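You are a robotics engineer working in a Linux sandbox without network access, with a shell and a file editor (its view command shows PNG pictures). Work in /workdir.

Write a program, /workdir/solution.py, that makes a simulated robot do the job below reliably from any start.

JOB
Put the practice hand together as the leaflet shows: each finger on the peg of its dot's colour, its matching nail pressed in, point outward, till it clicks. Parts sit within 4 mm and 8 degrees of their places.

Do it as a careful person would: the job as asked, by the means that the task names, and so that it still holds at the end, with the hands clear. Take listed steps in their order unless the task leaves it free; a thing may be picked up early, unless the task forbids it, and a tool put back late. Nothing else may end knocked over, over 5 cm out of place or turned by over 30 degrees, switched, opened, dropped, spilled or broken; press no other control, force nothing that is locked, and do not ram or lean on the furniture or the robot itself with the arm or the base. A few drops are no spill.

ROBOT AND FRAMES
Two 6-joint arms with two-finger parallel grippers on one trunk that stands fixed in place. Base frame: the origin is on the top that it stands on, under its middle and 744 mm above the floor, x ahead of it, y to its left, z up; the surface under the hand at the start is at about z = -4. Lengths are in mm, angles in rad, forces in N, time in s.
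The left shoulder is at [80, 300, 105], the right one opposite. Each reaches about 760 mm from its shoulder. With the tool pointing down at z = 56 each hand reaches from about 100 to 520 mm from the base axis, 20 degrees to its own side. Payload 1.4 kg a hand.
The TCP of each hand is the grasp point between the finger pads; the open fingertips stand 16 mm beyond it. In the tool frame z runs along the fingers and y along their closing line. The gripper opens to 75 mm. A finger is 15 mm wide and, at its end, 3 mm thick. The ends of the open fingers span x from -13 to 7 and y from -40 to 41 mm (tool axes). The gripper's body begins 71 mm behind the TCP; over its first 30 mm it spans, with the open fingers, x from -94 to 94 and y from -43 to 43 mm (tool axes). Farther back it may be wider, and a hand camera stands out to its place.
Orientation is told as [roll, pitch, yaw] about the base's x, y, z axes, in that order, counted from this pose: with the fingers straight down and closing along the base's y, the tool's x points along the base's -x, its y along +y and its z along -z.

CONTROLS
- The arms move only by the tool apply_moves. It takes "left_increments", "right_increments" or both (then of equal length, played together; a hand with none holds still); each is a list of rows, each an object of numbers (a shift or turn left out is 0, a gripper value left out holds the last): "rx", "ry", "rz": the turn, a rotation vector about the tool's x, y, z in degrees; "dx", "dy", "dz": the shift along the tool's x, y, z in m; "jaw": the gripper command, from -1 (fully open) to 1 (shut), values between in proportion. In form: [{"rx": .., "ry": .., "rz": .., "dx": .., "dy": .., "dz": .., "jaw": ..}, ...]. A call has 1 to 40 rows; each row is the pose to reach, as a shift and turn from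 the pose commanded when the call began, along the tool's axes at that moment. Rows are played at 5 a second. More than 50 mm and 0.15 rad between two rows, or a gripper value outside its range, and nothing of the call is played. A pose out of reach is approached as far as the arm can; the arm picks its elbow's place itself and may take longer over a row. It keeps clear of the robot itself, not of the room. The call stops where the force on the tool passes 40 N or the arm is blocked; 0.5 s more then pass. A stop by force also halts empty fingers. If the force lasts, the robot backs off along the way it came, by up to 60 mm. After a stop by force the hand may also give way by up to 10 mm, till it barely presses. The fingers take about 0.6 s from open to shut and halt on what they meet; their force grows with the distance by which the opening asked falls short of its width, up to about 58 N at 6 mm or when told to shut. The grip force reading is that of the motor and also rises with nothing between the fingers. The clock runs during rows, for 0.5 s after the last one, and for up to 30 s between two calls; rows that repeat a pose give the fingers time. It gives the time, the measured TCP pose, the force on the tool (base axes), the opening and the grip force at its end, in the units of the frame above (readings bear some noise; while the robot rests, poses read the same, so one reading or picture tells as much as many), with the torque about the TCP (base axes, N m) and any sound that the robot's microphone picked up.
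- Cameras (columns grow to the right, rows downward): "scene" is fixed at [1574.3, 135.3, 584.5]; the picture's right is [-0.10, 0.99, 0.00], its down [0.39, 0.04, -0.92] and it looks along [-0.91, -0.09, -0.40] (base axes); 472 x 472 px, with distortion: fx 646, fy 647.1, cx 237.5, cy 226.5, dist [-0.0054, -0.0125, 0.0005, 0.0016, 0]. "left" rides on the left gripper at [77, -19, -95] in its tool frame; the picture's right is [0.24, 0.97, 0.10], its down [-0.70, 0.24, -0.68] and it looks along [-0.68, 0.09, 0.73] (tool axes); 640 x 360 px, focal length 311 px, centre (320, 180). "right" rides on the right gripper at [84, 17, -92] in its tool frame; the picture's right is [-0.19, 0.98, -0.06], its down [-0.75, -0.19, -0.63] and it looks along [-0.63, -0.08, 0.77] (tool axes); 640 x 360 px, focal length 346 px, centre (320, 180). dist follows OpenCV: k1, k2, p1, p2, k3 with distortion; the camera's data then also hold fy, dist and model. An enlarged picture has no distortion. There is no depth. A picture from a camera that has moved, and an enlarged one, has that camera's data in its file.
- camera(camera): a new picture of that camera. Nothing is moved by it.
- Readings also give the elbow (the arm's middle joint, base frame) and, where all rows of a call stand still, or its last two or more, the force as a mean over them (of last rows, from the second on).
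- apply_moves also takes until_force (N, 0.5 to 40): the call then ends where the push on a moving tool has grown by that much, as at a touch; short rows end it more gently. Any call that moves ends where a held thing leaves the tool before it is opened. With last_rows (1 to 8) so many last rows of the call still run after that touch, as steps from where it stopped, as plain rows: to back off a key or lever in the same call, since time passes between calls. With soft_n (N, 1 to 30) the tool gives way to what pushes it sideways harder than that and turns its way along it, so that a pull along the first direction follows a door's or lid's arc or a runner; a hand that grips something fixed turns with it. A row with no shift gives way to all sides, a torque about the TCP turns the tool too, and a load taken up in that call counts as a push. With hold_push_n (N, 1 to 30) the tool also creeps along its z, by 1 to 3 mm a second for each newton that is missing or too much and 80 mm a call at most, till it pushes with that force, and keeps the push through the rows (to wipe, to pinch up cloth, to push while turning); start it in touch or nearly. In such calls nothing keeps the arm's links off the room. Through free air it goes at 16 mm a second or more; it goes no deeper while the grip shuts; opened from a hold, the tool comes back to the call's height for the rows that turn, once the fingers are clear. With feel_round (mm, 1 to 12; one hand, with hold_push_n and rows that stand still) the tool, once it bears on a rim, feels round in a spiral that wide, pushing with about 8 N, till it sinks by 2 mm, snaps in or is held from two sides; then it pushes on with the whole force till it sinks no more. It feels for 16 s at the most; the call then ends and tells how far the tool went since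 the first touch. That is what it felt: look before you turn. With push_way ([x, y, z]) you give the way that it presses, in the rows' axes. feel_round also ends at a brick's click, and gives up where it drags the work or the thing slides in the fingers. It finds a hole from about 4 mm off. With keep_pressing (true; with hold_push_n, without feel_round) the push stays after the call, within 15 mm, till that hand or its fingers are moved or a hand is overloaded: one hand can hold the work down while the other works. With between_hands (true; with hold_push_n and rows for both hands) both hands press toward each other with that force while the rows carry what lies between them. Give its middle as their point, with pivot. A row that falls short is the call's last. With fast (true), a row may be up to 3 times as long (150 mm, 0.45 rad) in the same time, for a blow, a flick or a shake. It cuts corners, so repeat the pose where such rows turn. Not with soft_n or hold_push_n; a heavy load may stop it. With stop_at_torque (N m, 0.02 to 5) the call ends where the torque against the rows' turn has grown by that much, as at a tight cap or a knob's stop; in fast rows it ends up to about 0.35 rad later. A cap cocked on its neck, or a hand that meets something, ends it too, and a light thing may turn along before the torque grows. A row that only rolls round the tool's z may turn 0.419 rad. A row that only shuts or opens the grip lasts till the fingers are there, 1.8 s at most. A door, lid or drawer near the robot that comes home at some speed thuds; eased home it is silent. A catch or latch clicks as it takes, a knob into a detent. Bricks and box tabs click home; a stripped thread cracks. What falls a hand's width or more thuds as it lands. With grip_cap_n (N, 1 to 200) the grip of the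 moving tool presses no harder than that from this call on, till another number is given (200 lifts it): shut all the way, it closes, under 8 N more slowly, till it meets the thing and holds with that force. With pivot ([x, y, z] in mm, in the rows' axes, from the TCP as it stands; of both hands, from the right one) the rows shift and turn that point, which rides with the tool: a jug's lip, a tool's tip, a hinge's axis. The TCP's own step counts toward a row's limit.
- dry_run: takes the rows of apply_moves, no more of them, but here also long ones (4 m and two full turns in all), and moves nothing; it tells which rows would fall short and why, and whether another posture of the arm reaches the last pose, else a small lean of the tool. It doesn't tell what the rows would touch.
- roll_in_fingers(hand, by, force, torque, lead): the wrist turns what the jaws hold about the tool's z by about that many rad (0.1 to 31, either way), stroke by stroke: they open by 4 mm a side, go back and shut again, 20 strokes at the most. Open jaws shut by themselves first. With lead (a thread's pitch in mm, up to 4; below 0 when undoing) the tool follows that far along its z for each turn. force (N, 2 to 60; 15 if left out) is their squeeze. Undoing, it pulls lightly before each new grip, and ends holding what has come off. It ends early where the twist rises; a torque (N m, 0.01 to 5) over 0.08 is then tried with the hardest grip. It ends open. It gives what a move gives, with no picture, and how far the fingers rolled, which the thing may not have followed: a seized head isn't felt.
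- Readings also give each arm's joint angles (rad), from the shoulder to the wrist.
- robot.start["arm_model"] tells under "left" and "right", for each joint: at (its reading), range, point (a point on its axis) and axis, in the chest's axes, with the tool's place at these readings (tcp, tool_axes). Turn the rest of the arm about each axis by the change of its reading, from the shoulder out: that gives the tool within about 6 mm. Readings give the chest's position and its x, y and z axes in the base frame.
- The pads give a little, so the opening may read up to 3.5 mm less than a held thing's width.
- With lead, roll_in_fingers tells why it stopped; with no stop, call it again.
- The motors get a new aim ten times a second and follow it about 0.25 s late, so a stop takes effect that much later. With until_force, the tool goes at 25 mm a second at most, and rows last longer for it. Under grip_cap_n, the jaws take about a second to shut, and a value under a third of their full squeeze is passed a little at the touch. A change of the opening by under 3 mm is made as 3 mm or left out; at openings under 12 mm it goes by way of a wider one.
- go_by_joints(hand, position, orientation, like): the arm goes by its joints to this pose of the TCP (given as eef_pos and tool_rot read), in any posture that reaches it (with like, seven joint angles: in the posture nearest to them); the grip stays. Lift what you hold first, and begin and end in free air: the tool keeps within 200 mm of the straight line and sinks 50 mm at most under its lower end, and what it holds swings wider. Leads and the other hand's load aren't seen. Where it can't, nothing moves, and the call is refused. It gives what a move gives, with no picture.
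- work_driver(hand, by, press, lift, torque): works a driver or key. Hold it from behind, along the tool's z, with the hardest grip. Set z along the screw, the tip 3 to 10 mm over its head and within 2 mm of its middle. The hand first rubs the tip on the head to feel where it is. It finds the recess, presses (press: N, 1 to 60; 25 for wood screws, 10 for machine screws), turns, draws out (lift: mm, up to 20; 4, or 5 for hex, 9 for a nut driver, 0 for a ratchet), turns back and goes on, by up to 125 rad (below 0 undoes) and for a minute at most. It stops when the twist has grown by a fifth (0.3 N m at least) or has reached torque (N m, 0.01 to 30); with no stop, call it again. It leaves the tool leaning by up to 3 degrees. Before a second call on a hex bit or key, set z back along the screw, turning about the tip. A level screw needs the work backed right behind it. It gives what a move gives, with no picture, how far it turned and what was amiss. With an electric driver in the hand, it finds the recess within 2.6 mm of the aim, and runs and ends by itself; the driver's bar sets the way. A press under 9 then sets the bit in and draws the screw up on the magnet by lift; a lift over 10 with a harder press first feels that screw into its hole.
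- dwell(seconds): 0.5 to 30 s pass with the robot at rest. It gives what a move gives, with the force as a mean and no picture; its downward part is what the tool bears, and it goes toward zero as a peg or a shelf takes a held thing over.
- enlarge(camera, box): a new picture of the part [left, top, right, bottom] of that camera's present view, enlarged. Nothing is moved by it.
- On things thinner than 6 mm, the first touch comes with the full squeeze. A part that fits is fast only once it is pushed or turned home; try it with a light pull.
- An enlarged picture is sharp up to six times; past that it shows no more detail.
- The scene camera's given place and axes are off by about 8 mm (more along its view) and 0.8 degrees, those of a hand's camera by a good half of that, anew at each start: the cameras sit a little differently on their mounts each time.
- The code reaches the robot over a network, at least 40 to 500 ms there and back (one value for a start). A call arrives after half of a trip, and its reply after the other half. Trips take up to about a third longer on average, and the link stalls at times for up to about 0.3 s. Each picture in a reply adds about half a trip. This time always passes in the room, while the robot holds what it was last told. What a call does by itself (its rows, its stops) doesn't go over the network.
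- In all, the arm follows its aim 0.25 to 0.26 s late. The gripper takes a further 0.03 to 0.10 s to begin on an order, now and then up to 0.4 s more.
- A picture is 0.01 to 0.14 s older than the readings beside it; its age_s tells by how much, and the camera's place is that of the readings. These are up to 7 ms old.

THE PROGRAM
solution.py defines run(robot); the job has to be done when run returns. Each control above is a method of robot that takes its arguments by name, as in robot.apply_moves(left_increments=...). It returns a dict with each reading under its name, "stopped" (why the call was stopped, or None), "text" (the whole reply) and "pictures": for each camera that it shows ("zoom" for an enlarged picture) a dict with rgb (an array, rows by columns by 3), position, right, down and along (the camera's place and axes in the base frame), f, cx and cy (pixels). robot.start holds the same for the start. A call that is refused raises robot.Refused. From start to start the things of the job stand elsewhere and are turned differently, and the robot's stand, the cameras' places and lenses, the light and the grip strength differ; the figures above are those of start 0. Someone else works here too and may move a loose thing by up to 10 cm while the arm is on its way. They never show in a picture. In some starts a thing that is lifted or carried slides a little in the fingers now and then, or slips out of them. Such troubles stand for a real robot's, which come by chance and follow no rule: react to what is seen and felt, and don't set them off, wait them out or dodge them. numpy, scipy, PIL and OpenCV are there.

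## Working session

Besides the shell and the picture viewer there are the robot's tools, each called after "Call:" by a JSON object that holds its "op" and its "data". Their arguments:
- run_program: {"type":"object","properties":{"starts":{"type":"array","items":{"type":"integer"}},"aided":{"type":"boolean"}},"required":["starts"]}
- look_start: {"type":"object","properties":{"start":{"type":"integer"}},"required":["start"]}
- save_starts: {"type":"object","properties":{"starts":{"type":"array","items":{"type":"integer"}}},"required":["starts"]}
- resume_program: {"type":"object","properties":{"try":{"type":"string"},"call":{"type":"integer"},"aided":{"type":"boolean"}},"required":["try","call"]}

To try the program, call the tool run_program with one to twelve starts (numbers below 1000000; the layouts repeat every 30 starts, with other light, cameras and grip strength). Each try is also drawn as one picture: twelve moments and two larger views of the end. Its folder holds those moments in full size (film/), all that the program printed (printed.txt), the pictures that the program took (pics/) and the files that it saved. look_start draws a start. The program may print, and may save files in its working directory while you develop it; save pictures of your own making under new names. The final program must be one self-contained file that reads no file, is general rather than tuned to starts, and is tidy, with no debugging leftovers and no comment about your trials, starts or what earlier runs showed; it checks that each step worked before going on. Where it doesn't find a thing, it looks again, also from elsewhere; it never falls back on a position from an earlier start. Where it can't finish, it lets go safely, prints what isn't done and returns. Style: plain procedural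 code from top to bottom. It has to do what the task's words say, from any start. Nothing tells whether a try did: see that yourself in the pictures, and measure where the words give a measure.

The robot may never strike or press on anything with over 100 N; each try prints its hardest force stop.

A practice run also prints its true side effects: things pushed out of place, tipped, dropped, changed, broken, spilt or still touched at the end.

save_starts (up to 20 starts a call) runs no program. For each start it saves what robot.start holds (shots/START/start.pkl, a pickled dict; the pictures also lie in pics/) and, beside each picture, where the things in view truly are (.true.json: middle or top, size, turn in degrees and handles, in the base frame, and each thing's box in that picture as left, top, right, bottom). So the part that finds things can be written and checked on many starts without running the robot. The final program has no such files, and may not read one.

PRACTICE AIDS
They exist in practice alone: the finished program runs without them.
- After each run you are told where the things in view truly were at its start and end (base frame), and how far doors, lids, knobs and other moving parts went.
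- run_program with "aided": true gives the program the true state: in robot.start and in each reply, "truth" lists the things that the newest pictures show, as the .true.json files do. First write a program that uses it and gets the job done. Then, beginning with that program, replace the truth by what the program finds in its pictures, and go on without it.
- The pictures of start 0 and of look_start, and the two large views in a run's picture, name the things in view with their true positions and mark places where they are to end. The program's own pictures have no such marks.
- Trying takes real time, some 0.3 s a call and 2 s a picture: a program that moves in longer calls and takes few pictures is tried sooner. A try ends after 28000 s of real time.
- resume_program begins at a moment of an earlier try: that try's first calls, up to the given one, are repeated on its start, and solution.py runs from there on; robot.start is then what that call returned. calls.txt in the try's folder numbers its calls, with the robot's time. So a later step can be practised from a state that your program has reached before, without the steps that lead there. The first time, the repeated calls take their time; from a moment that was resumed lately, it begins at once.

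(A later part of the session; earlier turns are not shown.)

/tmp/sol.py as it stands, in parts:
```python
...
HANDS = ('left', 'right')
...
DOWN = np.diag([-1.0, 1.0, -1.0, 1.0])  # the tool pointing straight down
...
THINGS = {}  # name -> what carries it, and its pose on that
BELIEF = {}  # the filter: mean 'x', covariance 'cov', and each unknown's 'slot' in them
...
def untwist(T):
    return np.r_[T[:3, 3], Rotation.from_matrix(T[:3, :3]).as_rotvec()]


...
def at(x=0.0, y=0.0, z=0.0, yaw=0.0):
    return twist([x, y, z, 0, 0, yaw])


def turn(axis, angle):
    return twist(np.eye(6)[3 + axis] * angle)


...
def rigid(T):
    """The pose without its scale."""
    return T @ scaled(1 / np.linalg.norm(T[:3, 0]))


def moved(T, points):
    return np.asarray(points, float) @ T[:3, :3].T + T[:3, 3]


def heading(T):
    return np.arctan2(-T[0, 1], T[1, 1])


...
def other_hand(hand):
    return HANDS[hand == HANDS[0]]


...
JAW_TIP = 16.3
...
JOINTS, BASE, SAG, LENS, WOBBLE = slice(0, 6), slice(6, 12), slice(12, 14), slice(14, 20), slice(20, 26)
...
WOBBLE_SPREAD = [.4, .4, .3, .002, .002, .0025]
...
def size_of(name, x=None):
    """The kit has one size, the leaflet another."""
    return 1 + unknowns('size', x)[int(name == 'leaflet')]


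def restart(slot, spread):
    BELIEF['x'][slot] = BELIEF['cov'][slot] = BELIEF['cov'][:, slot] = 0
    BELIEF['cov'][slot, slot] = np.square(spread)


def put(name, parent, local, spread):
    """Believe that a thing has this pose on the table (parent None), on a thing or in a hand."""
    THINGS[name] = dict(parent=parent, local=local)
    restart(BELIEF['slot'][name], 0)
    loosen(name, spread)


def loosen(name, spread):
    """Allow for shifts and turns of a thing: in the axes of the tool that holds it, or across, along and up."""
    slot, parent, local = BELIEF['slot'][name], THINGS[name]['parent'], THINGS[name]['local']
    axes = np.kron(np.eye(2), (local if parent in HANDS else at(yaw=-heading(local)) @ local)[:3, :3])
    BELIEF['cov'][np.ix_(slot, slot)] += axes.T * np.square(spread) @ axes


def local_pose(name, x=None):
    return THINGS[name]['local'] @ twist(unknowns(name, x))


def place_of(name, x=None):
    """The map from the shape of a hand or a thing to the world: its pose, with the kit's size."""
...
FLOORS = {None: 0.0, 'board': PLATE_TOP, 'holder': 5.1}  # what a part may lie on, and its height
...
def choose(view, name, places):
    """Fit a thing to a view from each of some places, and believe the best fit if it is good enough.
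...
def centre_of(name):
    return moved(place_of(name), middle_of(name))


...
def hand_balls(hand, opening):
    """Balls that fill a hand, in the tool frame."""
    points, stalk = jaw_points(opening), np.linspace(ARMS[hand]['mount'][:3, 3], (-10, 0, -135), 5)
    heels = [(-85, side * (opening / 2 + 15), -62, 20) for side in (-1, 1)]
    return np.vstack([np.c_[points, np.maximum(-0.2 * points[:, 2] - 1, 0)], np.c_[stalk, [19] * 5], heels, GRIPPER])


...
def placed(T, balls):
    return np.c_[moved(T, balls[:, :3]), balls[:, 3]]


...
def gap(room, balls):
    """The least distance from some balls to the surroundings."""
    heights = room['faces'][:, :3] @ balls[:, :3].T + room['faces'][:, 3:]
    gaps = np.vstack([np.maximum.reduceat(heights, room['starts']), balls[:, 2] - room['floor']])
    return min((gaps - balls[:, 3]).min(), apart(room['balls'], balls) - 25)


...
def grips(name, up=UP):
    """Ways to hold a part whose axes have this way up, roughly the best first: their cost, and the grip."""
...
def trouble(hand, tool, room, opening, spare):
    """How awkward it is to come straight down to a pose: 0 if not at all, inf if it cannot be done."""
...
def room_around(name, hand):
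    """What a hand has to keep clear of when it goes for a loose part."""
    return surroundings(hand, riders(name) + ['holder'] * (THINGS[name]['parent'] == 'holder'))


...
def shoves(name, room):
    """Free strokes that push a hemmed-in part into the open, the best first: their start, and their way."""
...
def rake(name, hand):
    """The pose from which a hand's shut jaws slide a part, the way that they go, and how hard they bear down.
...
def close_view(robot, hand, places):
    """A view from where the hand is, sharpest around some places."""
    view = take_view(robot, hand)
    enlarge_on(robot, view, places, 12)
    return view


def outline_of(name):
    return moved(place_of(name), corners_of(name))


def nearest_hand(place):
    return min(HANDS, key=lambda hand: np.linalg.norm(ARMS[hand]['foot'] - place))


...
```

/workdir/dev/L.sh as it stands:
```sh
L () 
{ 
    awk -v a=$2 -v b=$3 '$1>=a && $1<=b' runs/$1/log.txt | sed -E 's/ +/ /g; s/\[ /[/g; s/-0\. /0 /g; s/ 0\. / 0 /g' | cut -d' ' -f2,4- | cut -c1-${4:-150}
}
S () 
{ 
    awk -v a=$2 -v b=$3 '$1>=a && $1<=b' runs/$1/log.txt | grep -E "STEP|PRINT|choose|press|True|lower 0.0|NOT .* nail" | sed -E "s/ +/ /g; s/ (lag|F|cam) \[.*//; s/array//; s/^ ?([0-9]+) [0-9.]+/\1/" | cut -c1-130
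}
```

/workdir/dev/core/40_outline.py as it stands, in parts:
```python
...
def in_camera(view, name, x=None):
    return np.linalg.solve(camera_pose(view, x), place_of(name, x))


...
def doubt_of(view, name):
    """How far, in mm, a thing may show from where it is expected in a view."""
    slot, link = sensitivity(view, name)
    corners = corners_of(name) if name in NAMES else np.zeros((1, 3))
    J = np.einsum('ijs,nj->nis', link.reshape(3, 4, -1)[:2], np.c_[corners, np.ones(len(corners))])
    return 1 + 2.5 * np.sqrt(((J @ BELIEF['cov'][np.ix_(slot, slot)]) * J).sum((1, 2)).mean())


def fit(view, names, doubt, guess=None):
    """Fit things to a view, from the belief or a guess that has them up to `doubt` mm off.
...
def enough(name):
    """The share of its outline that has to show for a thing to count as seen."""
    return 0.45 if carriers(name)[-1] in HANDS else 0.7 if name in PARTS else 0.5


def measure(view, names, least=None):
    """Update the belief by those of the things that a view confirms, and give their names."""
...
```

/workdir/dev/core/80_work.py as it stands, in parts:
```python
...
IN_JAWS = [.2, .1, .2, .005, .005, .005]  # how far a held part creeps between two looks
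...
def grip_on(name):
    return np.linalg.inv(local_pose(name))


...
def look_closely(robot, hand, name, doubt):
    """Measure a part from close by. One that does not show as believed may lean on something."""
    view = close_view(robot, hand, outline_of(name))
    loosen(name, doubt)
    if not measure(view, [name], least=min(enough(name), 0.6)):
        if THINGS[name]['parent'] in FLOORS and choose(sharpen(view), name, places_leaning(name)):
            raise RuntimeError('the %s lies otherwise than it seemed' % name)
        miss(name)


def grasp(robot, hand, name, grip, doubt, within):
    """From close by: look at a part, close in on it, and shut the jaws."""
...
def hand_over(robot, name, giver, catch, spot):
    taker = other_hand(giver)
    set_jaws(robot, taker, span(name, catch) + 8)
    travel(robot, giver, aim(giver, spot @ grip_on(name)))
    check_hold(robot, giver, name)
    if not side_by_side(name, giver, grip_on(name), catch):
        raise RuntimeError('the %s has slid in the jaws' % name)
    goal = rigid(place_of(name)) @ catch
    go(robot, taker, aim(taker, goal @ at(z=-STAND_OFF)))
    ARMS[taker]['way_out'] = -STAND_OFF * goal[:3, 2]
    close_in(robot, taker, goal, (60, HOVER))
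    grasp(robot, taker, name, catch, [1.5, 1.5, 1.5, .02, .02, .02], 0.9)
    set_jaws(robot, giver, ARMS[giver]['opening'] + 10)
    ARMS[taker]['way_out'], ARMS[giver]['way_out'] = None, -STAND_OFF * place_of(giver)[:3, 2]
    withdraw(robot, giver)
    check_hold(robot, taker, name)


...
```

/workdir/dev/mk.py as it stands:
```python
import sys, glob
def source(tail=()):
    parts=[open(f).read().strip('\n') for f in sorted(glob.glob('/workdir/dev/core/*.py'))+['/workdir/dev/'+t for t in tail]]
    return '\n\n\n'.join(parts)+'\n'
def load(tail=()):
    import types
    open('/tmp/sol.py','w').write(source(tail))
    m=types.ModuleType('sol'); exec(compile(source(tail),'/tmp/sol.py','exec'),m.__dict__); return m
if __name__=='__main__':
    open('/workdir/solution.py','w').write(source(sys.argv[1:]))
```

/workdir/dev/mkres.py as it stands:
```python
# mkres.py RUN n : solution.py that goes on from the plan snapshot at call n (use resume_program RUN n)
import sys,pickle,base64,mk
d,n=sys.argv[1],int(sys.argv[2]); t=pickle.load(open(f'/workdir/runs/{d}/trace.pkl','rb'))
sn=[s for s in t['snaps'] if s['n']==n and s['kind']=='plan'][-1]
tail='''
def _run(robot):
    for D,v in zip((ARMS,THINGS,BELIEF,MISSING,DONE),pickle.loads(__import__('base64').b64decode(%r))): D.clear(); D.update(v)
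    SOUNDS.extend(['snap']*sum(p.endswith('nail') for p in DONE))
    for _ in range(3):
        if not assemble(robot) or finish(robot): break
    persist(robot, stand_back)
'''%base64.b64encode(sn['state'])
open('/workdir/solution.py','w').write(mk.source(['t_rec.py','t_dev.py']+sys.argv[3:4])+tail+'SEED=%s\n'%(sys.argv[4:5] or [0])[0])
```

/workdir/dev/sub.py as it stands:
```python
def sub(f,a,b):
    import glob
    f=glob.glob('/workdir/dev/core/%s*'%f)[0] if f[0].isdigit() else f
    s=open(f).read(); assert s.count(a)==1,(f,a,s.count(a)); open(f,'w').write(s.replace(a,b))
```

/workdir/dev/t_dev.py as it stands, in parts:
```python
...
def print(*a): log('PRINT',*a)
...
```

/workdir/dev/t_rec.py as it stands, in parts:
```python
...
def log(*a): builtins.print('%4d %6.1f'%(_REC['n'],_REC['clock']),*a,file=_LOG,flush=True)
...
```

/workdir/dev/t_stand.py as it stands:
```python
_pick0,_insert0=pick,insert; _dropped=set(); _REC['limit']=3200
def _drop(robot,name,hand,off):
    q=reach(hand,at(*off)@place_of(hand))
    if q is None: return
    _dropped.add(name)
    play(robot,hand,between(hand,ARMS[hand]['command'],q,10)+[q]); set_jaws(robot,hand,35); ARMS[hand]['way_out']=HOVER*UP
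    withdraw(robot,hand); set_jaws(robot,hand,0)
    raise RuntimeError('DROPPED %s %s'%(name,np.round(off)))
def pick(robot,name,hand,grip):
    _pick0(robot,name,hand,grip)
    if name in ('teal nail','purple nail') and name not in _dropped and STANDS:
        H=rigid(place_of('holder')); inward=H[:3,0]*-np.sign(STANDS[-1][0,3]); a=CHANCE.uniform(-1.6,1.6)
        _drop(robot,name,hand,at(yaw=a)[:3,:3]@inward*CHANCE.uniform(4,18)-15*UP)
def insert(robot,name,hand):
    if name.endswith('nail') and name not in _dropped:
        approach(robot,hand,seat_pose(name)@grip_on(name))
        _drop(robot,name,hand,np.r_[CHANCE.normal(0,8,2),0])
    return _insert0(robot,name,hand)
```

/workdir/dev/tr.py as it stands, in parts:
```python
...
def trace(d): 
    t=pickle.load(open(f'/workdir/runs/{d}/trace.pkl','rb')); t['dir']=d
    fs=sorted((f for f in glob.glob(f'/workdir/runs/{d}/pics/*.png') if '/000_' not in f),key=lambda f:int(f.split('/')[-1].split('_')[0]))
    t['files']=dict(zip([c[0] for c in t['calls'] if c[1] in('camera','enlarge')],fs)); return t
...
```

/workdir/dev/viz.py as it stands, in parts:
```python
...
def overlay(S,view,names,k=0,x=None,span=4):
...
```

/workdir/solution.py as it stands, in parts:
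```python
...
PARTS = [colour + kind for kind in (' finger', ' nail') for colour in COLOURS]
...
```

View /workdir/pics/m.png

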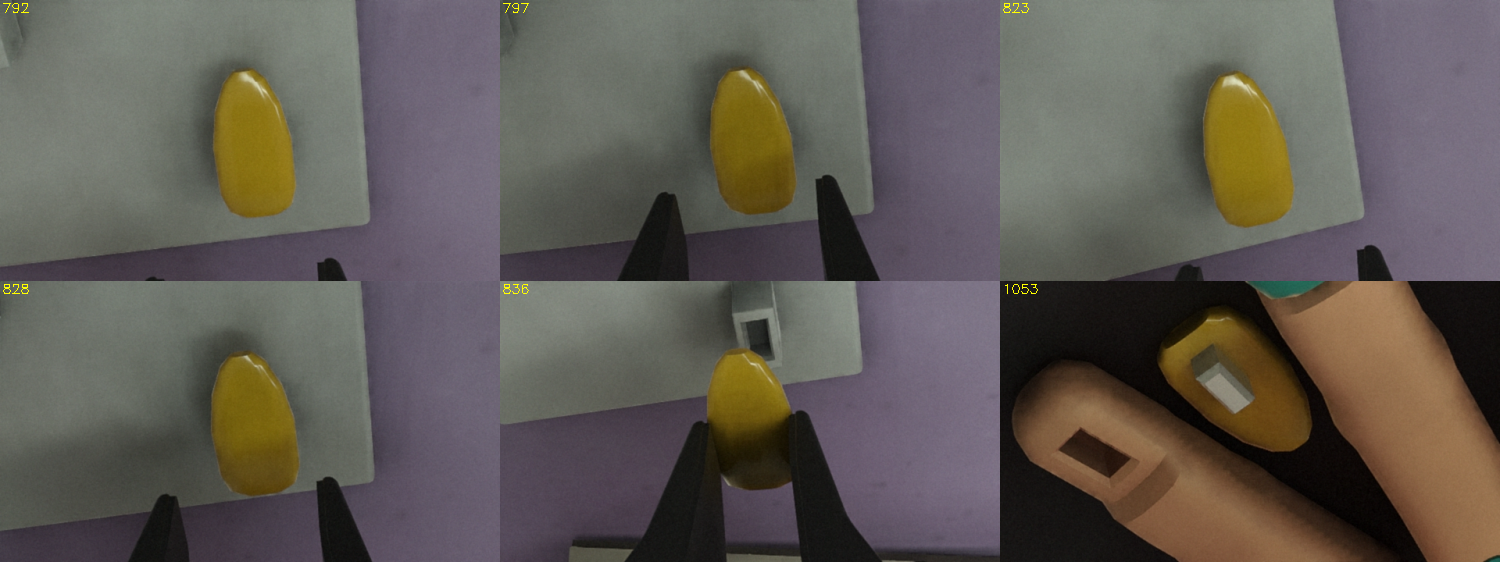

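```bash
cd /workdir && . dev/L.sh; awk '$1>1700 && $1<2150' runs/047_start234/log.txt | grep -E "STEP (pick|hand_over|set_down)|choose|measure . ren" | sed -E 's/ +/ /g; s/\[ /[/g; s/ cam .*//; s/ red nail//' | cut -d' ' -f1,3- | cut -c1-110 | head -44; L 047_start232 1300 1326 120 | tail -12
```

```text
1701 measure l ren:99
1706 measure l ren:97
1715 measure l ren:96
1715 STEP hand_over left [-0.1 -2.8 8.1] p-8 r179 k0 t -> [0. -12.3 7. ] p90 r0 k0 r [287. 133. 115.]
1719 measure l ren:98
1725 measure r ren:34 NOT
1726 STEP set_down left [-0.1 -2.8 8.1] p-8 r-179 k0 t [345. 93. 17. 164. 25. 66.]
1738 measure l ren:39 NOT
1750 STEP pick left [-0. -2.6 8. ] p-8 r-180 k0 t None
1754 measure l ren:100
1759 measure l ren:98
1767 measure l ren:96
1767 STEP hand_over left [-0.1 -3. 8. ] p-8 r-179 k0 t -> [0. -12.3 7. ] p90 r0 k0 r [282. 131. 112.]
1771 measure l ren:99
1777 measure r ren:30 NOT
1778 STEP set_down left [-0.1 -3. 8.1] p-8 r-179 k0 t [321. 86. 17. 152. -27. 58.]
1790 measure l ren:38 NOT
1803 STEP pick left [0. -2.6 8. ] p-8 r180 k0 t None
1808 measure l ren:98
1813 measure l ren:100
1820 measure l ren:94
1820 STEP hand_over left [-0.1 -2.9 8. ] p-9 r179 k0 t -> [0. -12.3 7. ] p90 r0 k0 r [310. 58. 138.]
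1825 measure l ren:97
1830 measure r ren:28 NOT
1831 STEP set_down left [-0. -2.7 8.2] p-9 r179 k0 t [336. 96. 17. 133. 63. -47.]
1841 measure l ren:45 NOT
1853 STEP pick left [-0. -2.6 8. ] p-8 r-180 k0 t None
1857 measure l ren:99
1862 measure l ren:97
1870 measure l ren:96
1870 STEP hand_over left [-0. -3.3 8.1] p-8 r-179 k0 t -> [0. -12.3 7. ] p90 r0 k0 r [282. 54. 135.]
1874 measure l ren:91
1880 measure r ren:29 NOT
1881 STEP set_down left [0. -3.1 8.3] p-8 r-179 k0 t [289. 66. 17. 159. -6. 62.]
1893 measure l ren:16 NOT
1906 STEP pick left [0. -2.6 8. ] p-8 r180 k0 t None
1910 measure l ren:99
1915 measure l ren:99
1922 measure l ren:94
1922 STEP hand_over left [-0.1 -2.5 7.9] p-8 r-179 k0 t -> [0. -12.3 7. ] p90 r0 k0 r [312. 145. 110.]
1927 measure l ren:98
1933 measure r ren:42 NOT
1934 STEP set_down left [-0.1 -2.4 7.9] p-9 r-179 k0 t [353. 141. 17. 149. -35. 56.]
1946 measure l ren:38 NOT
1798.9 l purple nail True pun:52 (None, array([335., 104., 1., -48., 18., 131.]))
1798.9 pick purple nail left [0.3 -2.5 6.2] p-8 r20 k0 t None
1818.2 l pun:8 NOT purple nail cam [0. 0 0.] [0. 0 0 0 0 0.]
1818.2 the purple nail lies otherwise than it seemed
1822.3 pick purple nail left [-0.1 -2.5 6.6] p-8 r-20 k0 t None
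1826.2 l pun:98 cam [0. 0.1 0 ] [0.3 -1.3 -0.3 0.4 -1.5 -0.4]
1830.5 18.0 +0 [-0.6 -0.4 0.3] [0.1 0 0. ] lag [6. 3. 5. -9. -4. -4.]
1830.5 l pun:98 cam [0. 0 -0.] [0.1 0.2 -0.1 0.4 -0.2 -0.2]
1838.4 0.0 +4 [-0.3 -0.2 1. ] [0.1 -0.1 -0.1] lag [3. 17. 4. -12. 7. -6.]
1839.8 2 0.6 [-0.4 -0.5 0.6] [0.1 -0.1 0 ] F [0.1, 1.1, 4.0] 20.2 rel 
1840.8 ['stopped in row 1 (left hand): the force on the tool passed its limit at 40 N (the readings are from after the s
1840.8 the left arm stopped: stopped in row 1 (left hand): the force on the tool passed its limit at 40 N (the readings 
```

```bash
cd /workdir/dev && cat > tw.py <<'EOF'
# the taker's first look at a part in the other hand
import mk,glob,pickle,numpy as np,cv2,sys,os,viz
np.set_printoptions(precision=1,suppress=True,linewidth=200)
S=mk.load()
if not os.path.exists('/tmp/take.pkl'):
    C=[]
    for d in sorted(glob.glob('/workdir/runs/04[67]*')):
        t=pickle.load(open(d+'/trace.pkl','rb')); ns=[c[0] for c in t['calls'] if c[1] in('camera','enlarge')]
        F=dict(zip(ns,sorted(glob.glob(d+'/pics/*.png'),key=lambda f:int(f.split('/')[-1].split('_')[0]))[-len(ns):]))
        bad={int(l[:4]) for l in open(d+'/log.txt') if 'NOT' in l}
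        for s in t['snaps']:
            if s['kind']=='measure' and s['n'] in bad and not s['view']['big']:
                name=s['args'][0][0]; T=pickle.loads(s['state'])[1]
                if name in T and T[name]['parent']==S.other_hand(s['view']['hand']):
                    ps=[dict(p,rgb=cv2.imread(F[int(p['file'].split('_')[0])])[...,::-1].copy()) for p in s['view']['pictures']]
                    C.append((d.split('/')[-1],s['n'],name,s['state'],s['view']['hand'],ps))
    pickle.dump(C,open('/tmp/take.pkl','wb'))
ims=[]
for i,(d,n,name,state,hand,ps) in enumerate(pickle.load(open('/tmp/take.pkl','rb'))):
    for D,v in zip((S.ARMS,S.THINGS,S.BELIEF,S.MISSING,S.DONE),pickle.loads(state)): D.clear(); D.update(v)
    v=dict(hand=hand,pictures=list(ps)); P=S.in_camera(v,name); r=''; db=S.doubt_of(v,name)
    if sys.argv[1:]:
        S.close_view=lambda *a:v
        try: S.look_closely(None,hand,name,[0]*6); r='ok'
        except RuntimeError as e: r=str(e)
        r=(r,S.untwist(np.linalg.solve(P,S.in_camera(v,name)))*[1,1,1,57,57,57],round(S.fit(v,[name],.4)[2].get(name,0),2))
    print(i,d[9:],n,name[:2],'%.1f'%db,*r,flush=True)
    im=viz.overlay(S,dict(hand=hand,pictures=ps),[name],1)[:,140:500]; im=cv2.resize(im,(260,260),interpolation=cv2.INTER_AREA); cv2.putText(im,str(i),(2,14),0,.5,(0,255,255),1); ims.append(im)
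ims=ims[:12]; c=min(6,len(ims))
while len(ims)%c: ims.append(ims[0]*0)
cv2.imwrite('/workdir/pics/m.png',np.vstack([np.hstack(ims[i:i+c]) for i in range(0,len(ims),c)]))
EOF
OMP_NUM_THREADS=1 python3 tw.py | tr '\n' ';'
```

```text
0 232 803 ye 7.5;1 232 1068 pu 6.8;2 234 908 ye 7.4;3 234 1058 ye 7.3;4 234 1108 ye 7.3;5 234 1160 ye 7.3;6 234 1672 re 7.4;7 234 1725 re 7.2;8 234 1777 re 7.2;9 234 1830 re 7.2;10 234 1880 re 7.2;11 234 1933 re 7.2;12 234 1985 re 7.2;13 234 2037 re 7.3;14 234 2089 re 7.4;15 234 2139 re 7.2;16 234 2189 re 7.4;17 234 2239 re 7.2;18 234 2291 re 7.2;19 234 2425 re 7.2;20 234 2475 re 7.2;21 234 2526 re 7.3;
```

View /workdir/pics/m.png

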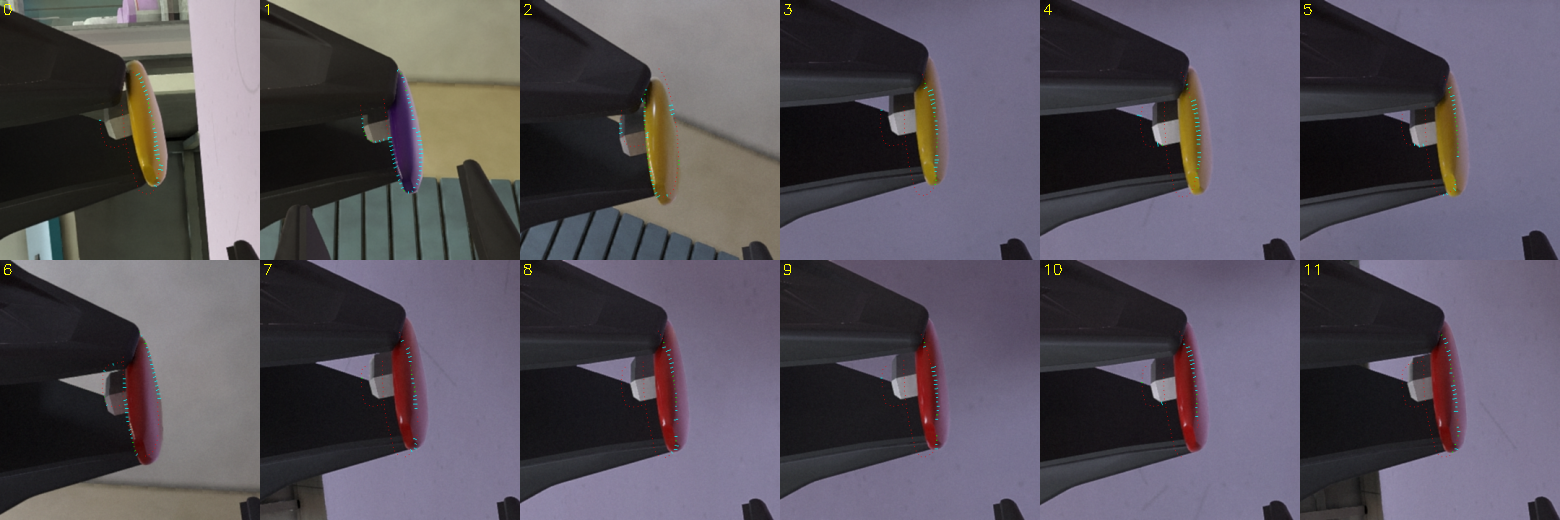

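```bash
cd /workdir/dev && python3 - <<'EOF'
from sub import sub
sub('80','''    """Measure a part from close by. One that does not show as believed may lean on something."""
    view = close_view(robot, hand, outline_of(name))
    loosen(name, doubt)
    if not measure(view, [name], least=min(enough(name), 0.6)):
        if THINGS[name]['parent'] in FLOORS and choose(''','''    """Measure a part from close by, and any jaws that hold it. One that does not show as believed may lean."""
    view, parent = close_view(robot, hand, outline_of(name)), THINGS[name]['parent']
    loosen(name, doubt)
    if not measure(view, [name] + [parent] * (parent in HANDS), least=min(enough(name), 0.6)):
        if parent in FLOORS and choose(''')
sub('80','''    grasp(robot, taker, name, catch, [1.5, 1.5, 1.5, .02, .02, .02], 0.9)
''','''    restart(BELIEF['slot'][giver][WOBBLE], np.multiply(WOBBLE_SPREAD, 4))
    grasp(robot, taker, name, catch, IN_JAWS, 0.9)
''')
s=open('tw.py').read()
s=s.replace("        S.close_view=lambda *a:v\n","        S.close_view=lambda *a:v; gv=S.other_hand(hand); S.put(name,gv,S.local_pose(name),[.5,.2,.5,.015,.015,.015]); S.restart(S.BELIEF['slot'][gv][S.WOBBLE],np.multiply(S.WOBBLE_SPREAD,4))\n")
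s=s.replace("round(S.fit(v,[name],.4)[2].get(name,0),2))","[int(100*x) for x in S.fit(v,[name,gv],.4)[2].values()])").replace("pictures=ps),[name],1)","pictures=ps),[name,S.other_hand(hand)],1)")
open('tw.py','w').write(s)
EOF
OMP_NUM_THREADS=1 python3 tw.py x | sed -E 's/ +/ /g'
```

```text
0 232 803 ye 7.5 ok [-1.7 -0.8 1.3 0.3 0.4 0.1] [58, 56]
1 232 1068 pu 6.8 ok [ 1.2 -1.5 0.2 0.1 0.2 0. ] [49, 53]
2 234 908 ye 7.4 ok [ 1.1 -0.7 -0.5 -0. -0. 0.1] [63, 57]
3 234 1058 ye 7.3 ok [-2. -0.5 2.2 0.2 0. 0.2] [51, 63]
4 234 1108 ye 7.3 ok [-0.5 -0.9 2.2 0.1 -0.1 0. ] [52, 60]
5 234 1160 ye 7.3 ok [-0.2 -1.1 1.7 0.1 0.1 -0. ] [45, 55]
6 234 1672 re 7.4 ok [ 0.9 -0.7 0.7 0.2 0.1 0.2] [80, 59]
7 234 1725 re 7.2 ok [-1.5 -0.2 2.3 0.3 -0. 0.4] [78, 57]
8 234 1777 re 7.2 ok [-1.3 -0.3 2.5 0.3 0.1 0.3] [70, 62]
9 234 1830 re 7.2 ok [-1.3 -0. 2.3 0.3 0. 0.3] [58, 64]
10 234 1880 re 7.2 ok [-1. -0.3 2.1 0.2 0.1 0.3] [53, 64]
11 234 1933 re 7.2 ok [-1.2 -0.2 2. 0.4 -0. 0.4] [83, 50]
12 234 1985 re 7.2 ok [ 0.6 -0.3 0. 0.1 0.2 0.2] [70, 58]
13 234 2037 re 7.3 ok [ 0.5 -0.7 -0.2 0.1 0.1 0.1] [54, 57]
14 234 2089 re 7.4 ok [ 1. -0.9 0.4 0.1 0.1 0.1] [36, 58]
15 234 2139 re 7.2 ok [-1.3 0.2 2.5 0.3 0.1 0.3] [49, 63]
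16 234 2189 re 7.4 ok [ 1.1 -0.9 1.1 0.2 0.2 0.2] [38, 60]
17 234 2239 re 7.2 ok [-1.6 0.5 1.9 0.2 -0. 0.4] [57, 64]
18 234 2291 re 7.2 ok [-1.7 0.2 2.2 0.3 0.1 0.4] [61, 67]
19 234 2425 re 7.2 ok [-1.5 -0.3 2.4 0.3 -0. 0.3] [84, 67]
20 234 2475 re 7.2 ok [-1.6 0.1 2.5 0.3 0.1 0.4] [54, 66]
21 234 2526 re 7.3 ok [ 1.3 -0.7 0.4 0.1 0.1 0.2] [50, 60]
```

View /workdir/pics/m.png

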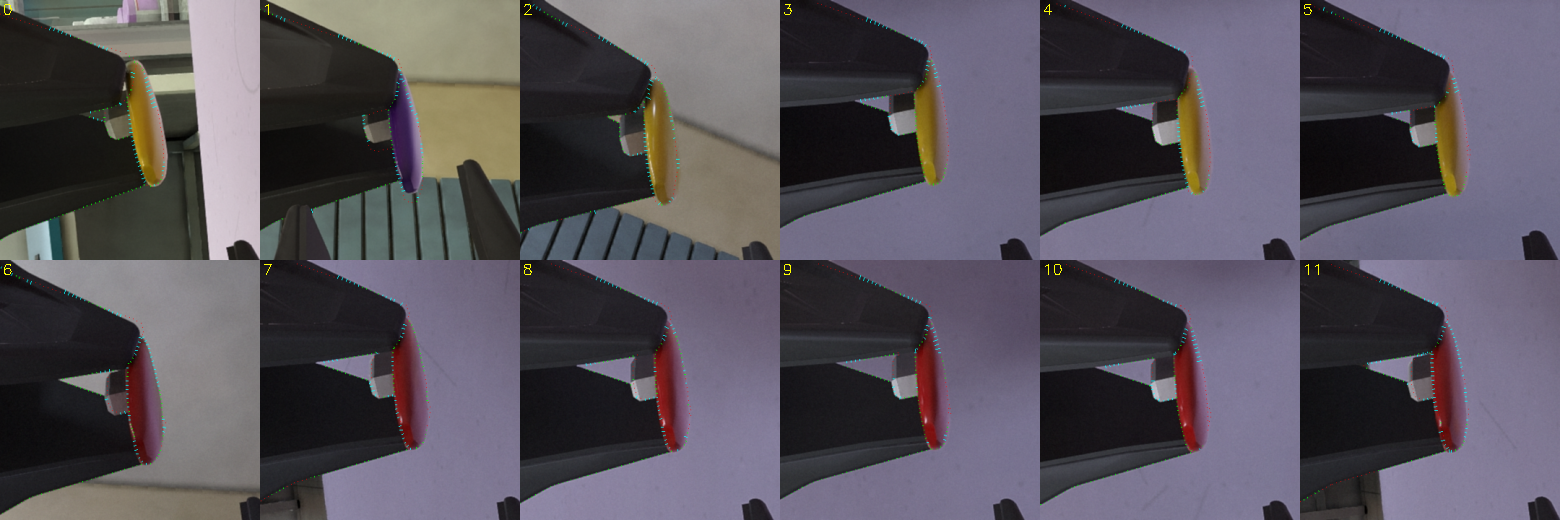

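```bash
cd /workdir/dev && python3 - <<'EOF'
from sub import sub
sub('80',"least=min(enough(name), 0.6)):","least=0.35 if parent in HANDS else 0.6):")
EOF
cd .. && python3 - <<'EOF'
import glob,re
for f in sorted(glob.glob('runs/047*/log.txt')):
    L=[re.sub(r' +',' ',re.sub(r' (cam|lag) \[.*','',l)).replace('[ ','[') for l in open(f).read().split('\n')]; idx=[i for i,l in enumerate(L) if 'STEP' in l]
    for a,b in zip(idx,idx[1:]):
        if 'hand_over' in L[a] and (any('PRINT' in l for l in L[a:b]) or 'set_down' in L[b] and re.search(r' p[5-9]\d',L[b])):
            body=[re.sub(r'^ ?\d+ [\d.]+ |measure | \w+ nail','',l) for l in L[a:b+1]]
            if len(body)<=6 and 'not where' in body[-2]: continue
            print(f[14:17],L[a].split()[0],' | '.join(x[:48] for x in body).replace('STEP ','').replace('PRINT the','!'))
EOF
```

```text
232 1052 hand_over left [-0.1 -1.7 7. ] p-8 r-179 k0 | l pun:99  | lower 40.0 +0 [-1.2 -1.1 0.7] [0.1 0. -0.1] | r pun:80  | lower 18.0 +0 [1. -0.4 3.5] [0.2 -0.2 -0.4] | r pun:42 NOT | ! is not where it was | set_down left [-1.4 -0.6 7.6] p-7 r-179 k0 
232 1132 hand_over right [-0.4 -11.4 6.7] p89 r178 k | r pun:48 NOT | choose True [-0.4 -11.5 6.6] p88 r179 k-1 r | lower 40.0 +0 [-0.5 -0. -0.1] [0. -0.1 -0.1] | l pun:95  | lower 18.0 +0 [0.9 0. -0.2] [0. -0.1 -0.2] | l pun:100  | lower 0.0 +0 [0.4 0.2 0.6] [-0.1 0.1 -0. ] | ! jaws have missed the | set_down right [0.4 -9.2 4.4] p88 r-169 k-1
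232 1275 hand_over left [2.3 -3.2 5.2] p-8 r-30 k3 t | l pun:45 NOT | choose False [2.3 -3.2 5.2] p-8 r-30 k3 t | ! does not show in the jaws | set_down left [2.3 -3.2 5.2] p-8 r-30 k3 t 
233 650 hand_over right [-0.2 -0.8 8.5] p-9 r179 k0 | r bln:84  | lower 40.0 +0 [0.5 0.5 0.4] [-0.1 0.2 0.1] | l bln:88  | lower 18.0 +0 [0.3 0.4 0.4] [0. -0. -0.1] | l bln:93  | lower 0.0 +0 [0. 0. -0.3] [0.3 -0.1 0. ] | l bln:70  | set_down left [-0. -11.3 6.3] p88 r-176 k-1
234 394 hand_over right [0.1 -1.3 6. ] p-24 r-179 k | r ten:91  | lower 40.0 +0 [-0.7 0.5 -1.8] [0.1 0.2 0.1] | l ten:57  | lower 18.0 +0 [0.1 -0.2 0.4] [0. -0.2 0.1] | l ten:73  | lower 0.0 +0 [0. -0.2 -0.3] [-0.1 -0.1 0. ] | l ten:48 NOT | choose True [0.1 -10.8 7.3] p89 r-161 k0 t | set_down left [0.1 -10.8 7.3] p89 r-161 k0 
234 486 hand_over right [-0. -11.7 7.4] p88 r5 k-1  | r ten:52 NOT | choose True [0.4 -10.8 7.2] p88 r16 k-1 t | ! has slid in the jaws | set_down right [0.4 -10.8 7.2] p88 r16 k-1 
234 558 hand_over left [0.1 -11.4 7.1] p88 r-5 k1 t | l ten:68 NOT | choose True [1. -10. 7.4] p88 r-21 k1 t | ! has slid in the jaws | hand_over left [1. -10. 7.4] p88 r-21 k1 t 
234 974 hand_over right [-1.1 -11.1 7.2] p89 r90 k0 | r yen:66 NOT | choose True [-1.8 -9.2 7.3] p89 r32 k0 t | ! has slid in the jaws | set_down right [-1.8 -9.2 7.3] p89 r32 k0 t
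234 1555 hand_over right [-0.3 -2.9 8.3] p-8 r-177 k | r ren:96  | lower 40.0 +0 [-1.9 0.4 -3.2] [-0.2 0.4 -0.3] | l ren:64  | lower 18.0 +0 [0.3 -0.5 0.8] [-0.1 -0.3 0.2] | l ren:76  | lower 0.0 +4 [1.3 -0.5 0.7] [0.1 0. 0. ] | l ren:75  | set_down left [1.1 -11.1 7.1] p88 r172 k-1 
235 757 hand_over left [-0.1 -2. 7.5] p-8 r179 k0 t | l bln:100  | lower 40.0 +0 [-0.8 -1. -1.4] [0.4 0.3 0. ] | r bln:77  | lower 18.0 +0 [0.5 -0. -0.1] [-0.2 -0. 0.1] | r bln:85  | lower 0.0 +4 [0.4 0.9 0.7] [-0.1 0. -0.1] | r bln:37 NOT | choose True [1.2 -10.2 6.8] p88 r4 k-1 t | set_down right [1.2 -10.2 6.8] p88 r4 k-1 t
235 931 hand_over left [1.9 -11.5 6.5] p89 r-161 k0 | l bln:81  | ! has slid in the jaws | hand_over left [1.8 -10.9 6.6] p89 r-107 k0
235 1069 hand_over right [0.3 -2.7 5.9] p-8 r-176 k0 | r yen:98  | lower 40.0 +0 [-0. 2.2 -0.9] [-0.1 0.1 -0.1] | l yen:78  | lower 18.0 +0 [-0.6 0.7 -2.3] [-0.2 0.1 -0.3] | l yen:84  | lower 0.0 +3 [0.5 -0.3 -1. ] [-0.1 -0. -0.2] | l yen:55 NOT | choose True [0.8 -7.4 6.5] p88 r-151 k0 t | set_down left [0.8 -7.4 6.5] p88 r-151 k0 t
```

```bash
cd /workdir/dev && cat > tv2.py <<'EOF'
# rake on all stored hemmed-in cases
import mk,glob,pickle,numpy as np,os,time
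np.set_printoptions(precision=1,suppress=True,linewidth=200)
S=mk.load()
if not os.path.exists('/tmp/rake.pkl'):
    C=[]
    for d in sorted(glob.glob('/workdir/runs/0[34]*')):
        if not os.path.exists(d+'/trace.pkl') or not __import__('re').search(r'draw_near \w+ nail',open(d+'/log.txt').read()): continue
        t=pickle.load(open(d+'/trace.pkl','rb')); c=[(d.split('/')[-1],s['n'],s['args'][1],s['state']) for s in t['snaps'] if s['kind']=='plan' and s['args'][0]=='draw_near' and 'nail' in s['args'][1]]
        C+=c[::max(len(c)//4,1)]
    pickle.dump(C,open('/tmp/rake.pkl','wb'))
for d,n,name,state in pickle.load(open('/tmp/rake.pkl','rb')):
    for D,v in zip((S.ARMS,S.THINGS,S.BELIEF,S.MISSING,S.DONE),pickle.loads(state)): D.clear(); D.update(v)
    hand=S.nearest_hand(S.centre_of(name)); B=np.linalg.inv(S.rigid(S.place_of('board'))); room=S.room_around(name,hand); t=time.time()
    try:
        tool,way,_=S.rake(name,hand); r=(S.moved(B@tool,(0,0,16.3)),B[:3,:3]@way,'free %.1f'%min(S.gap(dict(room,floor=-99),S.placed(S.at(*s*way+[0,0,4])@tool,S.hand_balls(hand,0))) for s in(0,.25,.5,.75,1)))
    except RuntimeError as e: r=('NONE',)
    print(d[:3],d[9:],n,name[:2],S.moved(B,S.centre_of(name)),'up',S.rigid(S.place_of(name))[2,:3],len(S.shoves(name,room)),*r,'%.0fs'%(time.time()-t))
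EOF
OMP_NUM_THREADS=1 python3 tv2.py | sed -E 's/ +/ /g'
```

```text
033 172 17 re [111.1 1.5 4. ] up [-0.3 0.2 0.9] 12 [113.4 -21.3 2.3] [ 1.6 40. -0. ] free 4.5 0s
034 172 131 te [ -65.7 -120.1 4.2] up [-0.7 0. 0.7] 12 [ -89.6 -122.8 2.1] [40. -1.2 -0. ] free 4.0 0s
034 172 136 te [ -64.1 -119.1 4.6] up [-0.6 -0. -0.8] 11 NONE 3s
034 172 148 te [ -66.4 -117.6 4.1] up [0.7 0. 0.7] 12 [ -89.4 -119.4 2. ] [40. -0.9 -0. ] free 4.3 0s
034 172 751 pu [ 75. -115. 3.9] up [ 0.7 -0. 0.7] 4 [ 98.3 -118.3 1.9] [-40. -0.2 0. ] free 2.2 0s
034 172 837 pu [ 50.2 -114.1 3.8] up [0.7 0. 0.7] 1 NONE 0s
034 172 968 re [-107.3 -64.4 3.4] up [-0. 0.3 1. ] 12 [-110.8 -41.7 2. ] [ 1.2 -40. -0. ] free 3.9 0s
034 172 997 re [-107.4 -98.1 3.4] up [-0. 0.3 1. ] 12 [-111.2 -75.2 1.9] [ 0. -40. -0.] free 5.1 0s
046 220 373 bl [-49.9 -80.2 16.3] up [-0.8 -0. 0.7] 12 NONE 1s
047 232 411 te [ 175.4 -130.5 4.6] up [-0. -0. -1.] 12 [ 151.9 -129.7 2.2] [39.3 -7.2 0. ] free 8.3 0s
047 232 441 te [ 158.1 -121.4 4.7] up [-0. -0. -1.] 4 [ 134.5 -120.7 2.3] [39.4 -6.7 0. ] free 2.8 0s
047 233 855 ye [ 19.2 -52. 16.5] up [ 0.1 0. -1. ] 0 NONE 0s
047 233 980 ye [ 19.2 -51.9 16.6] up [ 0.1 -0. -1. ] 0 NONE 0s
047 233 1110 ye [ 19.4 -51.7 15.4] up [ 0. 0. -1.] 0 NONE 0s
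047 233 1234 ye [ 19.1 -52. 15.4] up [ 0.1 0. -1. ] 0 NONE 0s
047 233 1357 ye [ 19. -52. 15.8] up [ 0.1 0. -1. ] 0 NONE 0s
047 235 1514 re [105.5 -12.2 4.1] up [ 0. 0. -1.] 12 [109.2 -35.3 1.8] [ 0.3 40. -0. ] free 4.3 0s
047 235 1543 re [108.4 22.6 4.2] up [ 0. 0. -1.] 12 [112.5 -0.8 1.9] [-1.1 40. -0. ] free 4.4 0s
```

```bash
cd /workdir/dev && python3 - <<'EOF'
from sub import sub
sub('60','''    """The grips by which a hand takes a part from the other: from above, or a pinch of a nail's point."""
    square = [grip for cost, grip in itertools.takewhile(lambda option: option[0] < 3.4, grips(name))
              if abs(grip[0, 1]) > 0.999 and abs(grip[1, 2]) < 0.45 and (cost < 1 or name.endswith('finger'))]
    point = at(0, -12 * size_of(name), 6.8 * size_of(name)) @ turn(0, np.pi / 2)
    return square + [point @ DOWN @ at(z=-JAW_TIP, yaw=yaw) for yaw in (0, np.pi) if name.endswith('nail')]


def side_by_side(name, hand, grip, catch):
''','''    """The grips by which a hand takes a part from the other: from above, or a pinch of a nail's point."""
    square = [grip for cost, grip in itertools.takewhile(lambda option: option[0] < 3.4, grips(name))
              if abs(grip[0, 1]) > 0.999 and abs(grip[1, 2]) < 0.45 and (cost < 1 or name.endswith('finger'))]
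    if name.endswith('finger'):
        return square
    point = at(0, -12.5 * size_of(name), 6.8 * size_of(name)) @ turn(0, np.pi / 2)
    return [at(y=2) @ grip for grip in square] + [point @ DOWN @ at(z=-JAW_TIP, yaw=yaw) for yaw in (0, np.pi)]


def side_by_side(name, hand, grip, catch, spare=2.5):
''')
sub('60',"for owner, tool in hands)) > 2.5","for owner, tool in hands)) > spare")
sub('80',"if not side_by_side(name, giver, grip_on(name), catch):","if not side_by_side(name, giver, grip_on(name), catch, 1):")
sub('60',"(np.pi, 4), (200, 2)):","(np.pi, 4), (1500, 2)):")
sub('60',"        if min(gaps) > 5.5:","        if min(gaps) > 3.5:")
sub('60',"key=lambda stroke: -stroke[0])[:12]]","key=lambda stroke: -stroke[0])[:100:4]]")
sub('60',"6, 0, (0, 0.3), range(-6, 6)","6, 0, (0, 0.3, 0.55), range(-6, 6)")
sub('60','''    for (start, way), yaw, lean, roll in itertools.product(strokes, (0, -0.3, 0.3), leans, rolls):
        tool = at(*start, yaw) @ out @ turn(1, -lean) @ DOWN @ at(z=-JAW_TIP, yaw=roll * np.pi / 6)
        if all(trouble(hand, at(*share * way) @ tool, room, 0, spare) < 5 for share in (-0.08, 1, 0.5)):
''','''    for most, (start, way), yaw, lean, roll in itertools.product((5, 9), strokes, (0, -0.3, 0.3), leans, rolls):
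        along = heading(out) - np.arctan2(way[1], way[0])
        tool = at(*start, yaw) @ out @ turn(1, -lean) @ DOWN @ at(z=-JAW_TIP, yaw=along + roll * np.pi / 6)
        if all(trouble(hand, at(*share * way) @ tool, room, 0, spare) < most for share in (-0.08, 1, 0.5)):
''')
EOF
OMP_NUM_THREADS=1 python3 tv2.py | sed -E 's/ +/ /g'
```

```text
033 172 17 re [111.1 1.5 4. ] up [-0.3 0.2 0.9] 25 [114.6 24.6 2.3] [ 0.8 -40. 0. ] free 10.5 0s
034 172 131 te [ -65.7 -120.1 4.2] up [-0.7 0. 0.7] 25 [ -89.5 -123.3 2.1] [40. -0.3 -0. ] free 4.3 1s
034 172 136 te [ -64.1 -119.1 4.6] up [-0.6 -0. -0.8] 25 [ -41.4 -121.9 -0.5] [-40. -1. 0.] free 6.3 12s
034 172 148 te [ -66.4 -117.6 4.1] up [0.7 0. 0.7] 25 [ -89.4 -120.8 2. ] [40. -1. -0.] free 3.1 1s
034 172 751 pu [ 75. -115. 3.9] up [ 0.7 -0. 0.7] 19 [ 51.7 -119.4 1.9] [40. 1.2 -0. ] free 4.1 0s
034 172 837 pu [ 50.2 -114.1 3.8] up [0.7 0. 0.7] 11 [ 73.5 -117.6 1.8] [-40. 0.2 0. ] free 3.6 0s
034 172 968 re [-107.3 -64.4 3.4] up [-0. 0.3 1. ] 25 [-110.7 -41.7 2. ] [ -0.4 -40. -0. ] free 7.6 0s
034 172 997 re [-107.4 -98.1 3.4] up [-0. 0.3 1. ] 25 [-111.2 -75.3 1.9] [ 0.3 -40. -0. ] free 8.0 0s
046 220 373 bl [-49.9 -80.2 16.3] up [-0.8 -0. 0.7] 25 [-59.2 -58.3 13.8] [ 10. -38.7 0. ] free 2.6 9s
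047 232 411 te [ 175.4 -130.5 4.6] up [-0. -0. -1.] 25 [ 197.4 -139.2 2.3] [-39.2 8.1 -0. ] free 10.4 0s
047 232 441 te [ 158.1 -121.4 4.7] up [-0. -0. -1.] 25 [ 134.5 -120.6 2.3] [39.3 -7.3 0. ] free 4.8 0s
047 233 855 ye [ 19.2 -52. 16.5] up [ 0.1 0. -1. ] 12 [ 25.9 -74.7 13.8] [-9.9 38.7 -0. ] free 2.2 4s
047 233 980 ye [ 19.2 -51.9 16.6] up [ 0.1 -0. -1. ] 13 [ 13.3 -29.1 14. ] [ 6.1 -39.5 0. ] free 0.8 8s
047 233 1110 ye [ 19.4 -51.7 15.4] up [ 0. 0. -1.] 16 [ 28.6 -73.8 13. ] [-12.5 38. 0. ] free 2.0 5s
047 233 1234 ye [ 19.1 -52. 15.4] up [ 0.1 0. -1. ] 12 [ 23.2 -75.2 12.8] [-7.1 39.4 0. ] free 1.8 6s
047 233 1357 ye [ 19. -52. 15.8] up [ 0.1 0. -1. ] 15 [ 26.8 -74.5 13.2] [-10.7 38.5 0. ] free 2.1 5s
047 235 1514 re [105.5 -12.2 4.1] up [ 0. 0. -1.] 25 [108.1 -35.3 1.8] [ 1. 40. -0.] free 4.1 1s
047 235 1543 re [108.4 22.6 4.2] up [ 0. 0. -1.] 25 [110.5 -1. 1.9] [ 3. 39.9 -0. ] free 4.3 0s
```

```bash
cd /workdir/dev && python3 - <<'EOF'
from sub import sub
sub('60',"        if min(gaps) > 3.5:","        if min(gaps) > 3.5 and gaps[-1] > min(gaps[0], 10):")
EOF
OMP_NUM_THREADS=1 python3 tv2.py | sed -E 's/ +/ /g' | cut -d' ' -f2,3,4- | sed -E 's/up \[[^]]*\]//'; cd ..; grep -n "STEP draw_near" runs/047_start233/log.txt | head -1; cd dev; cat > t_skip.py <<'EOF'
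_dropped.update(n for n in PARTS if n in ('teal nail','blue nail','yellow nail'))
EOF
python3 mkres.py 047_start233 855 t_stand.py 0 && cat t_skip.py >> ../solution.py && python3 -m py_compile ../solution.py
```

```text
172 17 re [111.1 1.5 4. ]  25 [114.6 24.6 2.3] [ 0.8 -40. 0. ] free 10.5 0s
172 131 te [ -65.7 -120.1 4.2]  25 [ -89.5 -123.3 2.1] [40. -0.3 -0. ] free 4.3 1s
172 136 te [ -64.1 -119.1 4.6]  25 [ -41.4 -121.9 -0.5] [-40. -1. 0.] free 6.3 10s
172 148 te [ -66.4 -117.6 4.1]  19 [ -89.4 -120.8 2. ] [40. -1. -0.] free 3.1 1s
172 751 pu [ 75. -115. 3.9]  13 [ 51.7 -117.6 1.9] [40. 0. -0.] free 3.8 0s
172 837 pu [ 50.2 -114.1 3.8]  5 [ 73.6 -116.8 1.8] [-40. -1.3 0. ] free 2.7 1s
172 968 re [-107.3 -64.4 3.4]  22 [-110.7 -41.7 2. ] [ -0.4 -40. -0. ] free 7.6 1s
172 997 re [-107.4 -98.1 3.4]  25 [-111.2 -75.3 1.9] [ 0.3 -40. -0. ] free 8.0 1s
220 373 bl [-49.9 -80.2 16.3]  25 [-59.2 -58.3 13.8] [ 10. -38.7 0. ] free 2.6 10s
232 411 te [ 175.4 -130.5 4.6]  25 [ 197.4 -139.2 2.3] [-39.2 8.1 -0. ] free 10.4 1s
232 441 te [ 158.1 -121.4 4.7]  15 [ 180.4 -128.8 2.3] [-39.3 7.5 -0. ] free 4.6 0s
233 855 ye [ 19.2 -52. 16.5]  7 [ 14.7 -28.7 13.8] [ 13.4 -37.7 0. ] free 1.4 4s
233 980 ye [ 19.2 -51.9 16.6]  8 [ 13.3 -29.1 14. ] [ 6.1 -39.5 0. ] free 0.8 5s
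233 1110 ye [ 19.4 -51.7 15.4]  8 [ 13.8 -28.9 13. ] [ 7.5 -39.3 0. ] free 0.2 5s
233 1234 ye [ 19.1 -52. 15.4]  7 [ 14.2 -29. 12.8] [ 10.8 -38.5 -0. ] free 0.8 5s
233 1357 ye [ 19. -52. 15.8]  8 [ 13.9 -29. 13.2] [ 10.7 -38.5 -0. ] free 0.9 8s
235 1514 re [105.5 -12.2 4.1]  25 [108.1 -35.3 1.8] [ 1. 40. -0.] free 4.1 1s
235 1543 re [108.4 22.6 4.2]  25 [110.5 -1. 1.9] [ 3. 39.9 -0. ] free 4.3 1s
390: 855 1267.4 STEP draw_near yellow nail
```

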